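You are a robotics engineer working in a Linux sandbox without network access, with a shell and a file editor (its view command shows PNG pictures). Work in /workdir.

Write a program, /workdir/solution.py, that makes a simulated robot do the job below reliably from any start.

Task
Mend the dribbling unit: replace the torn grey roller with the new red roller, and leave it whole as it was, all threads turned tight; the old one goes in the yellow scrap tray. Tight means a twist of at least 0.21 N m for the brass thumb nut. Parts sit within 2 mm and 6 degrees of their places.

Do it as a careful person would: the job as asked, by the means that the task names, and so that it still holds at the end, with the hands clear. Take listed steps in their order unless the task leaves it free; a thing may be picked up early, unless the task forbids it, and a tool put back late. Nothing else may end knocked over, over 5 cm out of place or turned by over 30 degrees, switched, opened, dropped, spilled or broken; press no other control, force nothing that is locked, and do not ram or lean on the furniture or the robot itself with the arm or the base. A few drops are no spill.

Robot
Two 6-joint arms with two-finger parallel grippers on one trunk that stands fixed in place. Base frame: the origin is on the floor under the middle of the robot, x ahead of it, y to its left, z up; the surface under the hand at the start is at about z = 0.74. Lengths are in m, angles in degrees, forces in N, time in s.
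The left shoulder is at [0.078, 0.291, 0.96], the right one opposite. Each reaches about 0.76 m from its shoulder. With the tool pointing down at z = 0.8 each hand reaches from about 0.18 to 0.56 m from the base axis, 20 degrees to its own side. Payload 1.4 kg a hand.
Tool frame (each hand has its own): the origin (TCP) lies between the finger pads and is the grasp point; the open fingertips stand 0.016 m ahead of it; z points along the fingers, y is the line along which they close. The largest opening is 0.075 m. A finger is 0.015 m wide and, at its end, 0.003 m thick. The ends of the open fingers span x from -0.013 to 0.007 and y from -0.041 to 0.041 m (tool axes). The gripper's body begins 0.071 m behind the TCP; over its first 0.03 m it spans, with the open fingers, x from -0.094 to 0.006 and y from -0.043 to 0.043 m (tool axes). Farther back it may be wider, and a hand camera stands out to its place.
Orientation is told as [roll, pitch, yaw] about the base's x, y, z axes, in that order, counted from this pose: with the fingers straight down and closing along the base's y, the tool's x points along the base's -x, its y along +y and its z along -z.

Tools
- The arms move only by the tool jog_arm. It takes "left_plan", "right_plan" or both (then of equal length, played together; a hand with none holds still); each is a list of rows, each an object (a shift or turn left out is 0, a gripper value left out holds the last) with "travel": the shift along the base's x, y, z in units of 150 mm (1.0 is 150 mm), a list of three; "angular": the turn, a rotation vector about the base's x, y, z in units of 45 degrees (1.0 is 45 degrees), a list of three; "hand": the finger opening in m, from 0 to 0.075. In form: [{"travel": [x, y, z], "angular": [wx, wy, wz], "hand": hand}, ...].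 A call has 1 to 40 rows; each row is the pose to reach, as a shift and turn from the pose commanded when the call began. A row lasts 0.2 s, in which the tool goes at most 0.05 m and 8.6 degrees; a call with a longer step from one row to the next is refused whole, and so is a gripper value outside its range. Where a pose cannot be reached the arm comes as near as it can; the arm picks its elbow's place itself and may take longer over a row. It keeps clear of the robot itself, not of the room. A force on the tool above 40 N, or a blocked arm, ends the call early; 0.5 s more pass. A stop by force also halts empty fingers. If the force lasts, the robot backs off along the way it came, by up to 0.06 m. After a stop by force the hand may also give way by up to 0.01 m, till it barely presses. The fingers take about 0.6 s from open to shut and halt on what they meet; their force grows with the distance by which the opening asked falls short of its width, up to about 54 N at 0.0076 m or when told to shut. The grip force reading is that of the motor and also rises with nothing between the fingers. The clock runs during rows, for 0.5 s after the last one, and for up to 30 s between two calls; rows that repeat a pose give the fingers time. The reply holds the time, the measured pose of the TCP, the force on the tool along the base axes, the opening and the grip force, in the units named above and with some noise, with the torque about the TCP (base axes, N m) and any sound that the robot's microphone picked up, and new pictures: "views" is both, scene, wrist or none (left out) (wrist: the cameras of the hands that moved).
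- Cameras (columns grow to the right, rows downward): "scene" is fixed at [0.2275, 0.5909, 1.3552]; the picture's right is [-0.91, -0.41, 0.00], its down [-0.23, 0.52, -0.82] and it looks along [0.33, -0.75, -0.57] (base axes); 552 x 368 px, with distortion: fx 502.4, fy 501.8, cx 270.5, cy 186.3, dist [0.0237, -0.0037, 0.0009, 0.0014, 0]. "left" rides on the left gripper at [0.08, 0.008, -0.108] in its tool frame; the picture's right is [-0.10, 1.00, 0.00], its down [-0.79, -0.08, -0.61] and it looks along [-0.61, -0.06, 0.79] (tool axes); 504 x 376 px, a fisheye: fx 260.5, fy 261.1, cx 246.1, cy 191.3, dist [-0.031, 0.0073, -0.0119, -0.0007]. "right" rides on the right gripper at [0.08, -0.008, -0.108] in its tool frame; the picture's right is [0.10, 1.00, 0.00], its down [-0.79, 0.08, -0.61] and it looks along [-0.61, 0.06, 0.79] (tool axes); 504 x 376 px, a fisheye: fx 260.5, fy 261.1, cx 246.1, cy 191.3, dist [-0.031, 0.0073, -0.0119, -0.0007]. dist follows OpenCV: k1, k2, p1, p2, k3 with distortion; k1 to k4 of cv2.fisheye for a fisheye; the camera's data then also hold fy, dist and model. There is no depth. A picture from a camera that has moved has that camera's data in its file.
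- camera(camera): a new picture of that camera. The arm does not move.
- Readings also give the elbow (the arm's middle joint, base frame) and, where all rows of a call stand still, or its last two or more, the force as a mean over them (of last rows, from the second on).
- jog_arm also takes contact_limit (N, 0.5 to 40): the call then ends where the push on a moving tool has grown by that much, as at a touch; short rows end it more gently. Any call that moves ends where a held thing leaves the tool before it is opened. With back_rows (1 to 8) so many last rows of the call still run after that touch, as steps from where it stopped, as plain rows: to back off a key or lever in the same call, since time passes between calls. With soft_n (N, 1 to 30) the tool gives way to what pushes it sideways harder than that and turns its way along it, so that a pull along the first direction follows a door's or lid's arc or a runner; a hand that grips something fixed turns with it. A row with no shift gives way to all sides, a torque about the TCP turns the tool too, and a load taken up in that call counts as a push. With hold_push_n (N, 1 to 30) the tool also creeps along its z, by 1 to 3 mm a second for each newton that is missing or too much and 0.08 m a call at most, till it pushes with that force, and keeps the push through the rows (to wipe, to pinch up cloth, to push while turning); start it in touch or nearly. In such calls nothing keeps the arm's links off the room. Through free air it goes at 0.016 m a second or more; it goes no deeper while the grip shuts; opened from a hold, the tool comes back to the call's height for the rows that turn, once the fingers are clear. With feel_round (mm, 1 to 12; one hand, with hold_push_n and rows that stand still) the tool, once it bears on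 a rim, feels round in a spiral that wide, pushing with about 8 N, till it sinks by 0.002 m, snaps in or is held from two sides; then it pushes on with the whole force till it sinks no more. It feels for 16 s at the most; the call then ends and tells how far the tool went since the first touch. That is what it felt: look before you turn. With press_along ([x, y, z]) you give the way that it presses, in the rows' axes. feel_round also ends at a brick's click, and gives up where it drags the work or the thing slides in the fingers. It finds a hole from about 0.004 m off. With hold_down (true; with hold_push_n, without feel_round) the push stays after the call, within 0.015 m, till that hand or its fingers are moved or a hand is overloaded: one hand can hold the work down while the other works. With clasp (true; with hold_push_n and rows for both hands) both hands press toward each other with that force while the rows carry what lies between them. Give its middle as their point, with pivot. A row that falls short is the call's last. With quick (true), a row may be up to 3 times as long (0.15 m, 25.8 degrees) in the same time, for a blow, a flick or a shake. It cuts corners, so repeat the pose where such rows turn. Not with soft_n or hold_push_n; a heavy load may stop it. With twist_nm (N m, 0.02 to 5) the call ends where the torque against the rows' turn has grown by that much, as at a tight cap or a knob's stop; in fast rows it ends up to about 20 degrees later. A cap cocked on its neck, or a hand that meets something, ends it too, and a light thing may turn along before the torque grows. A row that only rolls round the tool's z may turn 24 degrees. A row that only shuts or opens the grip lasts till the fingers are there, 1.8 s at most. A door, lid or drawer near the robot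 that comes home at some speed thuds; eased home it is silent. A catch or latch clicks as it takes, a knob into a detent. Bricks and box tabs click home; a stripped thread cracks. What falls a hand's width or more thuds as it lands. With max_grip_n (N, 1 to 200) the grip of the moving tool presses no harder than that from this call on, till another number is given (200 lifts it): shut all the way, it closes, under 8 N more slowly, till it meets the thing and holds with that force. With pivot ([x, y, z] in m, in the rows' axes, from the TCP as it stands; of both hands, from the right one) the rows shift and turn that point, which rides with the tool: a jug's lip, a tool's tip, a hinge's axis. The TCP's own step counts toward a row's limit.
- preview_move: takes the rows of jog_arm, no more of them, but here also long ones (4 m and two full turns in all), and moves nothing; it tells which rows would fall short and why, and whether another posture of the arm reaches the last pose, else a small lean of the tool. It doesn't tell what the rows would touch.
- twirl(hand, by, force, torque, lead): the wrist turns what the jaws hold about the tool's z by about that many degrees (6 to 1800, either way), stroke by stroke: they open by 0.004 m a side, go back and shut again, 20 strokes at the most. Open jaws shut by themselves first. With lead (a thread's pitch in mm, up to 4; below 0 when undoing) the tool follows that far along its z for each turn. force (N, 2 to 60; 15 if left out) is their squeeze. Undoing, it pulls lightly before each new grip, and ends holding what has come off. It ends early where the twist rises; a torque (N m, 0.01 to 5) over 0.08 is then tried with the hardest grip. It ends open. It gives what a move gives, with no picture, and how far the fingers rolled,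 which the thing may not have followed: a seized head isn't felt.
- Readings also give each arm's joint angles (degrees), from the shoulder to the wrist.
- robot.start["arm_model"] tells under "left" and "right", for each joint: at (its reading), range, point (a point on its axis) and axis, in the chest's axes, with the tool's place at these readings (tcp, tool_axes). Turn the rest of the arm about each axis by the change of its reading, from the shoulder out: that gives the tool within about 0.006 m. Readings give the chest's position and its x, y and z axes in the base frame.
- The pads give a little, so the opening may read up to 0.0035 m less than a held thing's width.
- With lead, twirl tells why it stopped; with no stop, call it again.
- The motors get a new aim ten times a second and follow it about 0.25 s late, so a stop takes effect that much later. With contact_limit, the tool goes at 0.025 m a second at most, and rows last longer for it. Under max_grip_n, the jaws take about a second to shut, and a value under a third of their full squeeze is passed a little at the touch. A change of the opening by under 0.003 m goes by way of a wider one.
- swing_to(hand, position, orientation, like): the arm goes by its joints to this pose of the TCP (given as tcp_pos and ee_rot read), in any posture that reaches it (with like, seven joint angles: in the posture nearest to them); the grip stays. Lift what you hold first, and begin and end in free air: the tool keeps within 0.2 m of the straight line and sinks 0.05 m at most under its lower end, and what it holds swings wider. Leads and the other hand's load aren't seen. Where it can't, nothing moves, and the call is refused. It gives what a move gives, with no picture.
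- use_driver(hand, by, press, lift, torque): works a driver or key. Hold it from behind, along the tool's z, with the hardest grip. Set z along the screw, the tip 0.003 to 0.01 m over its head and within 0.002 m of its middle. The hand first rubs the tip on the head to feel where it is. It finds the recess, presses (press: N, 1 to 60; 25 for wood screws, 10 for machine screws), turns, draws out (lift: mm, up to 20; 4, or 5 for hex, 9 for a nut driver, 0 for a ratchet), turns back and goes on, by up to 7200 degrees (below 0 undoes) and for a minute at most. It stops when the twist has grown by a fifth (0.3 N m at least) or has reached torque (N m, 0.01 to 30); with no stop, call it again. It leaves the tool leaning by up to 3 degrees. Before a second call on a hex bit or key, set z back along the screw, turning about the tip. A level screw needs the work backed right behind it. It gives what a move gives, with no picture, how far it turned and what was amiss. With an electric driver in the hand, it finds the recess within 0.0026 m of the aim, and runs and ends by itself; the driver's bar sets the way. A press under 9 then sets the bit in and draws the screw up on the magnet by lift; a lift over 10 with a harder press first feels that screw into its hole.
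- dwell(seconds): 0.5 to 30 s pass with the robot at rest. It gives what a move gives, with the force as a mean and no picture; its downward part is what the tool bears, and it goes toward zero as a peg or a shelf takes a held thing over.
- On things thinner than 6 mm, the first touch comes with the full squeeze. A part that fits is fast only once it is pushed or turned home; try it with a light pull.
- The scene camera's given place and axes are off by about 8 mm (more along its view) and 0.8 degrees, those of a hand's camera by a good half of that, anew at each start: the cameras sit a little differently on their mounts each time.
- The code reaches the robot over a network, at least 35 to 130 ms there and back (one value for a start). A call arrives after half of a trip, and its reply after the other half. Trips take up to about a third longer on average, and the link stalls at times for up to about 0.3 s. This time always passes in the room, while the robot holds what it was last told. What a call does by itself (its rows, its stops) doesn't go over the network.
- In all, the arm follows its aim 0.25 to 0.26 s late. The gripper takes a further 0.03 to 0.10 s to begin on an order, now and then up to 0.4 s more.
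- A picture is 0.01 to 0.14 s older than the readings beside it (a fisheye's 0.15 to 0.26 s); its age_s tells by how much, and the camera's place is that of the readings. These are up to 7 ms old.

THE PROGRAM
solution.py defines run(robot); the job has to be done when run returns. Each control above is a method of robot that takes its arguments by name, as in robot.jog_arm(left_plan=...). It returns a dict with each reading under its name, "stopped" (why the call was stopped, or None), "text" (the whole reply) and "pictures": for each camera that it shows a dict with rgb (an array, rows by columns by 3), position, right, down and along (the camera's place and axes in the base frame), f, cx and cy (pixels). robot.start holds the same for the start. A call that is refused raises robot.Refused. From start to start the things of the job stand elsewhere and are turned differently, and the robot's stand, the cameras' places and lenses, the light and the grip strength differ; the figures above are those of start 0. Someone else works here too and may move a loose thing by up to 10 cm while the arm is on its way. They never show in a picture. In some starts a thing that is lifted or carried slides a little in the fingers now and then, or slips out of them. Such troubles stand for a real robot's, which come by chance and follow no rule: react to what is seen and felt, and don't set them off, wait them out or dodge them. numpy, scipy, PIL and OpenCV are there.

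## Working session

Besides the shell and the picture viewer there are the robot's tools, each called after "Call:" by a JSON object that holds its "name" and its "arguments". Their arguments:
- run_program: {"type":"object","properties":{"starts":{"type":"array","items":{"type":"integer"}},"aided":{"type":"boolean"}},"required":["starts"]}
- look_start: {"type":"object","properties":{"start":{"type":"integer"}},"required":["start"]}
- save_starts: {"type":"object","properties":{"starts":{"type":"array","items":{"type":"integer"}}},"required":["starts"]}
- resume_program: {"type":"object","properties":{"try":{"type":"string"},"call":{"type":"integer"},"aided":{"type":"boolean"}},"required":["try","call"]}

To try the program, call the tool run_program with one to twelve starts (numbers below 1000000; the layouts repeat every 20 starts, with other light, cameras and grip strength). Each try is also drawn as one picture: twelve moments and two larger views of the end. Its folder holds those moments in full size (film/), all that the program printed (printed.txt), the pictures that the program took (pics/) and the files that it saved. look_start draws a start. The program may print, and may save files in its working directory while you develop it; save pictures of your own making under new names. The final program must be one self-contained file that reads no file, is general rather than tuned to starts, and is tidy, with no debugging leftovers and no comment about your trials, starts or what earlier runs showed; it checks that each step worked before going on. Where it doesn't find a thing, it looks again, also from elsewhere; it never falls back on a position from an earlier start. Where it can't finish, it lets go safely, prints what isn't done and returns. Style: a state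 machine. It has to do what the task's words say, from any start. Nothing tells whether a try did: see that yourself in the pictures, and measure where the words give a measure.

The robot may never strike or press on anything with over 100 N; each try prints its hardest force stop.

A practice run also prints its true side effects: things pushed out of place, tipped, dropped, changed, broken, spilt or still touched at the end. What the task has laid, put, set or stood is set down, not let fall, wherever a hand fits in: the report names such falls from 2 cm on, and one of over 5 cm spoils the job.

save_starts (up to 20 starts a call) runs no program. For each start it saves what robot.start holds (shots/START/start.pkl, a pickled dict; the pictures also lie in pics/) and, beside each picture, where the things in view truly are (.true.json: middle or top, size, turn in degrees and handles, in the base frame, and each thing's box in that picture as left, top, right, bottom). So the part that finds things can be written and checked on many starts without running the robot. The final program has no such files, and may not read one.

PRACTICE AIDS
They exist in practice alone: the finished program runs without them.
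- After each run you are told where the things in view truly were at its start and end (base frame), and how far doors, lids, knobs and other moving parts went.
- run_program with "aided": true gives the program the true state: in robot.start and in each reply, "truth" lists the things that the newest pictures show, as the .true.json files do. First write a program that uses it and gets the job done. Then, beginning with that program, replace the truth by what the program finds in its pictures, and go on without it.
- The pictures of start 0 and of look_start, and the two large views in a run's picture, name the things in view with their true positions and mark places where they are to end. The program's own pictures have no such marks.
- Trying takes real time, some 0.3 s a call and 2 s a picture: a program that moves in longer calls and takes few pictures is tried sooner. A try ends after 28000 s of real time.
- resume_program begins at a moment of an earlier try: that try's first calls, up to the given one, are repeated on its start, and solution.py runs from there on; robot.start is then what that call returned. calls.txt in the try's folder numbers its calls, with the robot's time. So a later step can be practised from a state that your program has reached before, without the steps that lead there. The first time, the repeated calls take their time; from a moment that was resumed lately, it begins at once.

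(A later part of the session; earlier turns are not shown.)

```bash
cd /workdir && wc -l src/*.py && cat dev/mk.sh && ls runs | tail -8 && cat src/e_arm.py
```

```text
  107 src/a_geo.py
  149 src/b_model.py
  199 src/c_parts.py
  219 src/d_vis.py
  247 src/e_arm.py
  180 src/f_find.py
  257 src/g_bench.py
  284 src/h_carry.py
  290 src/i_job.py
 1932 total
#!/bin/bash
cd /workdir; cat src/[a-z]_*.py > solution.py
for f in "$@"; do cat dev/$f >> solution.py; done
python3 -c "import ast;ast.parse(open('/workdir/solution.py').read())"
043_start620
043_start621
043_start622
043_start623
044_start101
044_start106
044_start112
044_start516
# -------------------------------------------------------------------------------------- arms

ROW_SHIFT, ROW_TURN = 0.15, np.radians(45)
JOINTS = [0, 1, 3, 4, 5, 6]
FRICTION = np.radians([0.05, 0.25, 0.2, 0.5, 0.45, 0.45])
LAG_ROWS = np.array([0, 0, 0, 0.44, 0.44, 0.44])
LARGEST_LAG = np.r_[vec(4, 4, 4), np.radians([2, 2, 2])]
JOINT_STEP = np.radians([7, 6, 8, 6, 9, 13])
ELBOW_UP = np.radians([0, 45, 75, 45, 90, 0])
# How near the fingertips, and the camera at two heights, may come to the robot's own body.
NEAREST_TIPS, CAMERA_HEIGHTS, NEAREST_CAMERA = 0.225, (0.87, 0.89), (0.193, 0.16)


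class Trouble(Exception):
    """A step did not work; the text says what."""


class Stopped(Trouble):
    """The robot ended a move early."""


class Linkage:
    """One arm's joints, from the robot's model, with offsets to their readings. It takes stacks of poses too."""

    def __init__(self, model, chest, offsets=0.0):
        self.zero = np.radians(model["at"])[JOINTS] - offsets
        self.limits = np.radians(model["range"])[JOINTS].T
        self.tool = chest @ pose(model["tcp"], Rotation.from_matrix(np.array(model["tool_axes"]).T).as_matrix())
        points = apply(chest, np.array(model["point"])[JOINTS])
        axes = unit_vector(np.array(model["axis"])[JOINTS] @ chest[:3, :3].T)
        self.lines = np.stack([np.c_[axes, np.zeros(6)], np.c_[points, np.ones(6)]], axis=2)
        self.spins = np.zeros((6, 4, 4))
        self.spins[:, :3, :3], self.spins[:, :3, 3] = np.cross(np.eye(3), axes[:, None]), np.cross(points, axes)

    def forward(self, angles):
        """The tool's pose, and its twist for each joint's turn."""
        angles = (angles - self.zero)[..., None, None]
        links = np.eye(4) + np.sin(angles) * self.spins + (1 - np.cos(angles)) * (self.spins @ self.spins)
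        for joint in range(1, 6):
            links[..., joint, :, :] = links[..., joint - 1, :, :] @ links[..., joint, :, :]
        tool, (axes, points) = links[..., 5, :, :] @ self.tool, np.moveaxis((links @ self.lines)[..., :3, :], -1, 0)
        return tool, np.concatenate([np.cross(axes, tool[..., None, :3, 3] - points), axes], axis=-1).swapaxes(-1, -2)

    def solve(self, goals, angles=ELBOW_UP):
        """Joint angles for poses; not a number where a pose is out of reach."""
        scale = np.array([1, 1, 1, 0.2, 0.2, 0.2])[:, None]
        for _ in range(20):
            tools, rates = self.forward(angles)
            errors, rates = scale * difference(goals, tools)[..., None], scale * rates
            reached = np.linalg.norm(errors, axis=-2) < 0.02 * MM
            if reached.all():
                break
            steps = np.linalg.solve(rates.swapaxes(-1, -2) @ rates + 1e-5 * np.eye(6), rates.swapaxes(-1, -2) @ errors)[..., 0]
            angles = np.clip(angles + steps / np.maximum(1, 2 * np.abs(steps).max(axis=-1, keepdims=True)), *self.limits)
            angles[..., 2] = np.maximum(angles[..., 2], np.radians(16))
        return np.where(reached, angles, np.nan)

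    def ease(self, angles):
        """Degrees by which the joints stay clear of their ends and of a stretched elbow."""
        room = np.minimum(angles - self.limits[0], self.limits[1] - angles).min(axis=-1)
        return np.nan_to_num(np.degrees(np.minimum(room, angles[..., 2] - np.radians(30))), nan=-90.0)


def drift_rates(frame):
    """The twists of a frame when all the room shifts along x, y, z or turns about z."""
    return np.c_[np.eye(6)[:, :3], np.r_[np.cross(Z, frame[:3, 3] - 0.5 * X), Z]]


class Hand:
    """One arm with its gripper and camera. Poses are true ones unless named read or aim."""

    def __init__(self, robot, name):
        self.robot, self.name, self.side = robot, name, 1 if name == "left" else -1
        start = robot.start
        self.model = start["arm_model"][name], pose(start["chest position"], np.array(start["chest axes"]).T)
        self.nominal = self.linkage = Linkage(*self.model)
        self.sightings, self.residuals, self.drift = [], [], np.zeros(4)
        self.note(start)
        self.aim, self.target, self.lead = self.read, self.angles, np.zeros(6)
        self.mount = inverse(self.read) @ View(start["pictures"][name]).camera

    def note(self, reply):
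        def get(key):
            return np.array(reply[f"{self.name}_{key}"])
        axes = Rotation.from_euler("xyz", get("ee_rot"), degrees=True).as_matrix() @ FINGERS_DOWN
        self.reply, self.read = reply, pose(get("tcp_pos"), axes)
        rounded = np.radians(get("joint angles"))[JOINTS]
        exact = self.nominal.solve(self.read, rounded)
        self.angles = rounded if np.isnan(exact).any() else exact
        self.force, self.torque, self.opening = get("ft_force"), get("torque"), float(get("opening"))

    def learn(self, true_pose):
        """Takes in a pose found by sight: joint offsets explain what they can, the rest is kept."""
        self.sightings = [(angles, seen) for angles, seen in self.sightings if gap(seen, true_pose) > 0.025]
        self.sightings.append((self.angles, true_pose))
        weights = np.array([1, 1, 1, 0.2, 0.2, 0.2]) / (1.5 * MM)
        rates, errors = [np.diag(1 / np.r_[[0.03] * 6, 0.015, 0.015, 0.003, 0.04])], [np.zeros(10)]
        for angles, seen in self.sightings:
            tool, joint_rates = self.nominal.forward(angles)
            rates.append(np.c_[joint_rates, drift_rates(tool)] * weights[:, None])
            errors.append(difference(seen, tool) * weights)
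        solution = np.linalg.lstsq(np.vstack(rates), np.hstack(errors), rcond=None)[0]
        self.linkage, self.drift = Linkage(*self.model, solution[:6]), solution[6:]
        tools = [self.linkage.forward(angles)[0] for angles, _ in self.sightings]
        self.residuals = [difference(seen, tool) - drift_rates(tool) @ self.drift
                          for (_, seen), tool in zip(self.sightings, tools)]
        self.sighted = np.array(tools)

    def gaps_to_sightings(self, frame):
        apart = self.sighted - frame
        return np.sqrt((apart[:, :3, 3] ** 2).sum(axis=1) + 0.005 * (apart[:, :3, :3] ** 2).sum(axis=(1, 2)))

    def error_at(self, frame):
        """How the true pose differs from the linkage's, as seen in the poses most like this."""
        if not self.sightings:
            return np.zeros(6)
        weights = (self.gaps_to_sightings(frame) + 0.015) ** -4
        return drift_rates(frame) @ self.drift + weights @ np.array(self.residuals) / weights.sum()

    def pose_at(self, angles):
        tool = self.linkage.forward(angles)[0]
        return nudged(tool, self.error_at(tool))

    @property
    def pose(self):
        return self.pose_at(self.angles)

    @property
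    def goal(self):
        return self.pose_at(self.target)

    def joints(self, goal, near=ELBOW_UP):
        rough = nudged(goal, -self.error_at(goal))
        angles = self.linkage.solve(nudged(goal, -self.error_at(rough)), near)
        return None if np.isnan(angles).any() else angles

    def ease(self, goals):
        """How much at ease the joints are in each of some poses, and the hand clear of the robot's body."""
        angles = self.linkage.solve(nudged(np.eye(4), -drift_rates(np.eye(4)) @ self.drift) @ np.asarray(goals))
        tools = self.nominal.forward(angles)[0]
        eyes = tools @ self.mount[:, 3]
        ahead = np.minimum(tools[..., 0, 3] - NEAREST_TIPS, eyes[..., 0] - np.interp(eyes[..., 2], CAMERA_HEIGHTS, NEAREST_CAMERA))
        return np.fmin(self.linkage.ease(angles), ahead / (2 * MM))

    def chain(self, path, start=None):
        """Joint angles along closely spaced poses."""
        chain = [self.target if start is None else start]
        for goal in path:
            chain.append(self.joints(goal, chain[-1]))
            if chain[-1] is None:
                raise Trouble(f"the {self.name} hand cannot reach {goal[:3, 3].round(3)}")
        return chain

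    def line(self, goal, start=None):
        """Joint angles on the straight way to a goal, the tool turning as the joints would."""
        start = self.target if start is None else start
        end = self.joints(goal)
        if end is None:
            raise Trouble(f"the {self.name} hand cannot reach {goal[:3, 3].round(3)}")
        origin, count = self.pose_at(start)[:3, 3], int(np.abs(end - start).max() / 0.08) + 1
        chain = [start]
        for share in np.arange(1, count) / count:
            swung = start + share * (end - start)
            straight = self.joints(pose(origin + share * (goal[:3, 3] - origin), self.pose_at(swung)[:3, :3]), swung)
            chain.append(swung if straight is None else straight)
        return chain + [end]

    def rows(self, chain, step=0.03, pace=1.0):
        """A chain of joint angles cut into rows, with neither the tool nor a joint too fast."""
        places = self.linkage.forward(np.array(chain))[0][:, :3, 3]
        costs = np.maximum((np.abs(np.diff(chain, axis=0)) / JOINT_STEP).max(axis=1) / pace,
                           np.linalg.norm(np.diff(places, axis=0), axis=1) / step)
        done = np.r_[0, np.cumsum(costs + 1e-6)]
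        marks = np.linspace(0, done[-1], int(np.ceil(done[-1])) + 1)[1:]
        return list(np.array([np.interp(marks, done, column) for column in np.transpose(chain)]).T)

    def play(self, rows, opening=None, **options):
        """Sends rows of joint angles, each led by the joints' friction and lag."""
        while len(rows) > 39:
            self.play(rows[:39], opening, **options)
            rows = rows[39:]
        rows = [self.target] + list(rows)
        if norm(rows[-1] - rows[-2]) > 1e-6:
            rows.append(rows[-1])
        aim, lead, plan = self.aim, self.lead, []
        for before, angles in zip(rows, rows[1:]):
            lead = np.clip(lead + 1.5 * (angles - before), -FRICTION, FRICTION)
            last, aim = aim, self.nominal.forward(angles + lead + LAG_ROWS * (angles - before))[0]
            twist, step = difference(aim, self.aim), difference(aim, last)
            plan.append({"travel": (twist[:3] / ROW_SHIFT).tolist(), "angular": (twist[3:] / ROW_TURN).tolist()})
            if opening is not None:
                plan[-1]["hand"] = float(opening)
            if norm(step[:3]) > 0.048 or norm(step[3:]) > np.radians(8.4):
                options["quick"] = True
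        self.note(self.robot.jog_arm(**{f"{self.name}_plan": plan}, **options))
        self.aim, self.target, self.lead = aim, rows[-1], lead
        stop = self.reply["stopped"]
        short = next((key for key in self.reply if key.startswith(f"{self.name} hand")), None)
        if stop or short:
            missed = gap(self.read, aim) > 10 * MM
            self.rest()
            if stop or missed:
                raise Stopped(stop or short)

    def rest(self):
        """Commands the pose that the hand is in, after a call that has moved the command itself."""
        self.aim, self.target, self.lead = self.read, self.angles, np.zeros(6)
        position, orientation, like = (self.reply[f"{self.name}_{key}"] for key in ("tcp_pos", "ee_rot", "joint angles"))
        try:
            self.note(self.robot.swing_to(hand=self.name, position=position, orientation=orientation, like=like))
        except self.robot.Refused:
            pass

    def move(self, goal, step=0.03, opening=None):
        self.play(self.rows(self.line(goal), step), opening)

    def creep(self, goal):
        """A slow move that aims off by as much as the hand trails its aim now."""
        self.move(nudged(goal, np.clip(difference(self.goal, self.pose), -LARGEST_LAG, LARGEST_LAG)), 0.006)

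    def rise(self, height):
        self.move(shifted(self.goal, Z * height), 0.008)

    def grip(self, opening):
        self.play([self.target] * 2, opening)

    def press(self, rows, **options):
        """Lets the hand sink till it bears lightly, about 2 mm a row."""
        self.note(self.robot.jog_arm(**{f"{self.name}_plan": [{"travel": [0, 0, 0]}] * rows},
                                     hold_push_n=3, press_along=[0, 0, -1], **options))

    def look(self):
        self.note(self.robot.dwell(seconds=0.5))
        view = View(self.robot.camera(camera=self.name)["pictures"][self.name])
        view.camera = self.pose @ self.mount
        return view

    def own(self):
        return [(fingers(self.opening), self.pose)]

    def calibrate(self, view):
        """Finds where the camera truly sits, from the fingertips in its picture."""
        tool = self.pose
        fit = Fit(view, self.own(), [], freedom((4, 4, 4), (0.1, 0.1, 0.1), tool), view.camera[:3, 3], (24, 12, 6, 3, 3))
        if fit.match > 0.6:
            self.mount = inverse(fit.motion @ tool) @ view.camera
        return fit.match > 0.6
```

```bash
cd /workdir && cat src/g_bench.py && ls runs/044_start516 && tail -30 runs/044_start516/trace.txt && tail -20 runs/044_start516/printed.txt
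```

```text
# ------------------------------------------------------------------------ looking and moving

# Poses for the left hand, mirrored for the right: x, y, z in mm, yaw and lean in degrees.
PARK, PLAIN_VIEW = (240, 360, 970, 0, 5), (240, 360, 900, 0, -5)
LOOKOUTS = [(440, 250, 970, 0, 25), (440, 50, 970, -15, 25), (340, 170, 960, 0, 8), (360, 60, 970, -15, 8),
            (400, 380, 950, 15, 20), (500, 170, 930, 0, 30), (280, 80, 930, -20, 0)]
HOVER, UNIT_MATCH = 45 * MM, 0.38


def station(hand, x, y, z, yaw, lean):
    return tool_at(vec(x, y * hand.side, z), yaw * hand.side, lean)


class Bench:
    """What is known of the things on the table, and how the hands look and move among them."""

    def __init__(self, robot):
        self.hands = [Hand(robot, "left"), Hand(robot, "right")]
        self.table, self.unit = Table(), None
        self.nuts = [Part("brass thumb nut", NUT_KIND, seat) for seat in NUT_SEATS.values()]
        self.bridge = Part("blue clamp bridge", BRIDGE_KIND, BRIDGE_SEAT)
        self.old = Part("torn grey roller", OLD_KIND, ROLLER_SEAT)
        self.new = Part("new red roller", NEW_KIND, ROLLER_SEAT)
        self.tray = Part("yellow scrap tray", TRAY_KIND)
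        self.parts = self.nuts + [self.bridge, self.old, self.new, self.tray]
        self.hand, self.held, self.grasp, self.hold = self.hands[0], None, None, None
        # Poses to shun: of the tool where a grasp or a close look came to nothing, of a part where it lay awkwardly.
        self.mishaps, self.vain_looks, self.sprawls = [], [], []
        self.random = np.random.default_rng(0)

    def scene(self, *without):
        """The unit and the parts whose places are known, but for the held one."""
        parts = [part for part in self.parts if not part.lost and part not in (self.held, *without)]
        return ([] if self.unit is None else [(RIG, self.unit)]) + [(part.kind.shape, part.frame) for part in parts]

    def in_view(self, *without):
        """The scene as the working hand's camera sees it: with the fingers and what they hold."""
        carried = [] if self.held in (None, *without) else [(self.held.kind.shape, self.hand.pose @ self.hold)]
        return self.scene(*without) + self.hand.own() + carried

    def clearances(self, centres, radii, scene):
        """How far each ball stays from the table and the scene, and from unknown things."""
        above = centres[:, 2] - TABLE_Z - radii
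        known = np.minimum(above + 2 * MM, distance_to(scene, centres) - radii) if scene else above
        return known, above - self.table.at(self.table.height, centres)

    def use(self, hand):
        """Makes way for the other hand, if that is the one to work next."""
        if hand is not self.hand:
            self.park()
            self.hand = hand

    def park(self):
        self.travel(station(self.hand, *PARK))

    def travel(self, goal, opening=None):
        """Goes up, over and down to a pose, no higher than the things on the way call for."""
        hand, start = self.hand, self.hand.goal
        centres, radii, _ = hand_spheres(round(max(hand.opening, opening or 0), 3))
        if self.held:
            load = apply(self.hold, self.held.kind.shape.points[::5])
            centres, radii = np.vstack([centres, load]), np.r_[radii, np.zeros(len(load))]
        for level in np.arange(min(start[2, 3], goal[2, 3]), 1.0, 0.012):
            try:
                up = hand.line(shifted(start, Z * max(level - start[2, 3], 0)))
                over = hand.line(shifted(goal, Z * max(level - goal[2, 3], 0)), up[-1])
                down = hand.line(goal, over[-1])
            except Trouble:
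                break
            swept = np.vstack([apply(hand.pose_at(angles), centres) for angles in hand.rows(over, 0.012, 0.5) + over[:1]])
            known, unknown = self.clearances(swept, np.resize(radii, len(swept)), self.scene())
            if known.min() > 15 * MM and (unknown.min() > 5 * MM or level > TABLE_Z + 0.13):
                legs = [hand.rows(leg, step) for leg, step in ((up, 0.015), (over, 0.028), (down, 0.012))]
                return hand.play([row for leg in legs for row in leg + leg[-1:]], opening)
        raise Trouble(f"the {hand.name} hand has no clear way to {goal[:3, 3].round(3)}")

    def look(self, needs_unit=False):
        """Takes a picture and, if the unit shows in it, learns from that where the hand truly is."""
        hand = self.hand
        view, tool = hand.look(), hand.pose
        fixed = [part for part in self.parts if part.seated and part is not self.held]
        unit, fits = [(RIG, self.unit)] + [(part.kind.shape, part.frame) for part in fixed], []
        for shift, degrees, reaches in ((4, 1.5, (16, 8, 4, 3)), (8, 3, (40, 24, 12, 6, 3, 3)))[:1 + needs_unit]:
            fit = Fit(view, unit, self.in_view(*fixed)[1:], freedom([shift] * 3, [degrees] * 3), tool[:3, 3], reaches)
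            fits.append((fit.match * (fit.count > 80), inverse(fit.motion) @ tool))
            if surest(fits)[0] > UNIT_MATCH:
                break
        match, seen = surest(fits)
        as_expected = needs_unit and gap(seen, tool) < 5 * MM
        if match > (SURE if as_expected else UNIT_MATCH):
            hand.learn(seen)
            view.camera = hand.pose @ hand.mount
        elif needs_unit:
            raise Trouble("the unit does not show where it should")
        return view

    def sight(self, view, part, shifts, turns, reaches=(20, 10, 5, 3)):
        """Brings a part's pose up to date from a picture; false if it should show near its place and does not."""
        others = self.in_view(part)
        sure, frame = refit(view, part.kind.colour, alone(part.kind), part.frame, others, freedom(shifts, turns), reaches)
        if sure > SURE:
            part.frame = frame
        return sure > SURE or view.visible(apply(part.frame, part.kind.shape.points), others).mean() < 0.3

    def calibrate(self):
        for hand in self.hands:
            hand.move(station(hand, *PARK), opening=0.075)
        for hand in self.hands:
            for shift in (vec(0, 0, 0), vec(40, 0, -20), vec(0, -60 * hand.side, 0), vec(60, 60 * hand.side, 0)):
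                hand.move(shifted(station(hand, *PLAIN_VIEW), shift))
                if hand.calibrate(hand.look()):
                    break
            else:
                raise Trouble(f"the {hand.name} camera does not show the fingertips")
            hand.move(station(hand, *PARK))

    def register(self, view):
        """Finds the whole unit in a picture, with no guess, and learns the hand's pose from it."""
        hand, tool = self.hand, self.hand.pose
        sure, seen = recognise(view, UNIT_KIND, hand.own(), WHOLE_UNIT)
        if sure < SURE:
            return
        if self.unit is None:
            level = nudged(seen, np.r_[0, 0, 0, np.cross(seen[:3, 2], Z)], tool[:3, 3])
            self.unit = upright([*level[:2, 3], TABLE_Z], yaw_of(level))
            for part in self.nuts + [self.bridge, self.old]:
                part.frame, part.lost, part.seated = self.unit @ part.seat, False, True
        hand.learn(self.unit @ inverse(seen) @ tool)
        view.camera = hand.pose @ hand.mount

    def spot(self, view, part, to_beat=0.0):
        """Looks for a part that stands on the table; tells what the sighting is worth, near ones most."""
        sure, frame = recognise(view, part.kind, self.in_view(part))
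        if sure < SURE:
            return 0.0
        ray = frame[:3, 3] - view.camera[:3, 3]
        if sure / norm(ray) > to_beat:
            part.lies_at(upright(frame[:3, 3] + ray * (TABLE_Z + part.kind.rest - frame[2, 3]) / ray[2], yaw_of(frame)))
        return sure / norm(ray)

    def survey(self):
        """Finds the unit, the new roller and the tray, and maps the table around them."""
        views, best = [], {self.new: 0.0, self.tray: 0.0}
        for lookouts in (LOOKOUTS[:3], LOOKOUTS[3:]):
            for hand, lookout in itertools.product(self.hands, lookouts):
                self.use(hand)
                self.travel(station(hand, *lookout))
                view = hand.look()
                self.register(view)
                if hand.sightings:
                    views.append((view, hand.own()))
                    best = {part: max(worth, self.spot(view, part, worth)) for part, worth in best.items()}
            if all(hand.sightings for hand in self.hands) and all(best.values()):
                for view, fingers_then in views:
                    self.table.add(view, self.scene() + fingers_then)
                return
        missing = [part.name for part in best if part.lost] if all(hand.sightings for hand in self.hands) else ["unit"]
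        raise Trouble("not found: " + ", ".join(missing))

    def search(self, part):
        """Looks for a lost part from here, then from each hand's lookouts, and follows up what shows."""
        last, examined = settled(part.kind.shape, part.frame, self.scene())[:3, 3], []
        hands = sorted(self.hands, key=lambda hand: hand is not self.hand)
        for hand, lookout in [(self.hand, None), *itertools.product(hands, LOOKOUTS)]:
            if lookout:
                self.use(hand)
                self.travel(station(hand, *lookout), 0.075)
            view = self.look()
            if part is self.tray:
                if self.spot(view, part):
                    return
                continue
            points = [point for _, point in leads(view, part.kind, self.scene(), self.in_view())]
            points = [point for point in points if all(norm(point - other) > 0.025 for other in examined)]
            points = sorted(points, key=lambda point: norm(point - last))[:2]
            if lookout is None:
                points.insert(0 if part.kind.colour == GREY else 2, last)
            for point in points:
                examined.append(point)
                if self.examine(part, point):
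                    return
        raise Trouble(f"the {part.name} is nowhere to be seen")

    def viewpoints(self, point):
        """The hand, and two poses of it, to see a point from two sides; no poses if no hand gets there."""
        above, aim = np.r_[point[:2], max(point[2] + 0.085, TABLE_Z + 0.11)], point + 10 * MM * Z
        centres, radii, _ = hand_spheres(0.075)
        yaws, pairs = np.arange(-105, 106, 15) + self.random.uniform(-7, 7), []
        for hand, (lean, back, worth) in itertools.product(self.hands, ((22, 0, 1), (38, 0.04, 0.7), (2, -0.01, 0.5))):
            tools, rated = [shifted(tool_at(above, yaw, lean), -back * spun(Z, yaw)[:3, 0]) for yaw in yaws], {}
            for index, (tool, ease) in enumerate(zip(tools, hand.ease(tools))):
                eye = (tool @ hand.mount)[:3, 3]
                hidden = cast(placed(self.scene(), pose(-eye)), unit_vector(aim - eye)[None])[0][0] < norm(aim - eye) - 12 * MM
                if ease > 4 and self.clearances(apply(tool, centres), radii, [])[1].min() > 0:
                    faults = hidden + sum(gap(tool, other) < 0.04 for other in self.vain_looks)
                    rated[index] = min(ease, 25) * worth * 0.3 ** faults * (1 if hand is self.hand else 0.7)
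            pairs += [(min(rated[first], rated[second]) * min(second - first, 4), hand, [tools[first], tools[second]])
                      for first, second in itertools.combinations(rated, 2) if 2 <= second - first <= 5]
        return max(pairs, key=lambda pair: pair[0], default=(0, None, []))[1:]

    def look_closely(self, point):
        """Two views of a point from different sides, each with the fingers as they stood."""
        hand, tools = self.viewpoints(point)
        sights = []
        self.vain_looks += tools
        for tool in tools:
            self.use(hand)
            self.travel(tool, 0.075)
            sights.append((self.look(), hand.own()))
        return sights

    def verify(self, part, sights):
        """Checks that a part shows where it belongs; if not, it counts as loose or lost from now on."""
        home = self.unit @ part.seat if part.seated else part.frame
        slack = 1.5 if part.seated else 6
        fits = [refit(view, part.kind.colour, alone(part.kind), home, self.scene(part) + own,
                      freedom([slack] * 3, [slack] * 3), (12, 6, 3, 3)) for view, own in sights]
        frames = [frame for sure, frame in fits if sure > SURE]
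        if not frames:
            part.lose()
            raise Trouble(f"the {part.name} is not where it was left")
        if not part.seated or min(norm((frame - home)[:3, 3]) for frame in frames) > part.kind.play:
            self.found(part, frames[0])

    def found(self, part, frame):
        """Takes in where a part was seen, and whether that is in its seat."""
        kind, seat, self.vain_looks = part.kind, self.unit @ part.seat, []
        seat = shifted(seat, Z * np.clip((frame - seat)[2, 3], 0, kind.thread))
        askew = norm((frame - seat)[:3, :3] @ (np.eye(3) if kind.axis is None else kind.axis))
        part.seated = norm((frame - seat)[:3, 3]) < kind.play and askew < (0.2 if kind.thread else 0.05)
        part.tight = False
        part.lies_at(seat if part.seated else frame)

    def verify_unit(self):
        sights = self.look_closely(self.unit[:3, 3] + 50 * MM * Z)
        for part in self.parts:
            if part.seated:
                self.verify(part, sights)

    def examine(self, part, point):
        """Looks at a point closely, while in doubt from other sides too, and finds a part near it however it lies."""
        kind, scene = part.kind, self.scene()
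        seeds = [seed for seed in (settled(kind.shape, part.frame, scene), self.unit @ part.seat) if norm(seed[:3, 3] - point) < 0.1]
        for _ in range(3):
            sights = self.look_closely(point)
            sure, frame = identify(kind, point, seeds, [(view, scene + own) for view, own in sights], scene)
            if sure > QUITE_SURE:
                self.found(part, frame)
                for view, own in sights:
                    self.table.add(view, self.scene() + own, shaded=True)
                return True
            if sure < DOUBTFUL:
                break
            seeds, point = seeds + [frame], apply(frame, kind.shape.middle) - 10 * MM * Z
        return False
calls.txt
ck_029_REMOVE_NUT.pkl
film
film.png
log.pkl
pics
printed.txt
solution.py
trace.txt
 187|     refit c5 0.43 m0.49 (397 104 759.9 y20 t179) [-0.8 0.1 0.4 -0.1 0.8 0.0]
 187|     refit c5 0.43 m0.49 (397 104 760.4 y20 t179) [-0.1 0.1 0.7 1.0 0.7 0.0]
 187|     refit c5 0.46 m0.52 (398 104 759.7 y20 t179) [0.9 -0.3 -0.7 0.3 -1.0 -0.0]
 187|   identify 0.59 (397 104 739.9 y20 t1)
 187|   examine True [402.9 100.1 740.0] (397 104 739.9 y20 t1) [507 102 803] y-90 t0 [394 106 747] y-121 t0 17s
 187| ######## SCENARIO (80, 90, 180) (397 104) t1 top145 [507 102 803] y-90 t0 [394 106 747] y-121 t0
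 187| ######## RESULT 0 [507 102 803] y-90 t0 [394 106 747] y-121 t0
 187|   merits [16.0, 16.0] 2s
 187|   merits [1.0, -inf] 0s
 188| Traceback (most recent call last):
  File "solution.py", line 1984, in f
    try: r=old(self,*a,**k)
           ~~~^^^^^^^^^^^^^
  File "solution.py", line 1177, in travel
    return hand.play([row for leg in legs for row in leg + leg[-1:]], opening)
           ~~~~~~~~~^^^^^^^^^^^^^^^^^^^^^^^^^^^^^^^^^^^^^^^^^^^^^^^^^^^^^^^^^^
  File "solution.py", line 869, in play
    self.note(self.robot.jog_arm(**{f"{self.name}_plan": plan}, **options))
              ~~~~~~~~~~~~~~~~~~^^^^^^^^^^^^^^^^^^^^^^^^^^^^^^^^^^^^^^^^^^
  File "solution.py", line 1951, in f
    DEV['calls']+=1; rep=getattr(s.r,k)(**kw)
                         ~~~~~~~~~~~~~~^^^^^^
    return self._answer()
           ~~~~~~~~~~~~^^
Refused: row 3 steps farther than a row can; nothing moved

 188| maxrss MB 217 cpu 50.915010051
    self.travel(shifted(part.frame @ grasp.tool, way * HOVER), grasp.opening)
    ~~~~~~~~~~~^^^^^^^^^^^^^^^^^^^^^^^^^^^^^^^^^^^^^^^^^^^^^^^^^^^^^^^^^^^^^^
  File "solution.py", line 1984, in f
    try: r=old(self,*a,**k)
           ~~~^^^^^^^^^^^^^
  File "solution.py", line 1177, in travel
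    return hand.play([row for leg in legs for row in leg + leg[-1:]], opening)
           ~~~~~~~~~^^^^^^^^^^^^^^^^^^^^^^^^^^^^^^^^^^^^^^^^^^^^^^^^^^^^^^^^^^
  File "solution.py", line 869, in play
    self.note(self.robot.jog_arm(**{f"{self.name}_plan": plan}, **options))
              ~~~~~~~~~~~~~~~~~~^^^^^^^^^^^^^^^^^^^^^^^^^^^^^^^^^^^^^^^^^^
  File "solution.py", line 1951, in f
    DEV['calls']+=1; rep=getattr(s.r,k)(**kw)
                         ~~~~~~~~~~~~~~^^^^^^
    return self._answer()
           ~~~~~~~~~~~~^^
Refused: row 3 steps farther than a row can; nothing moved
```

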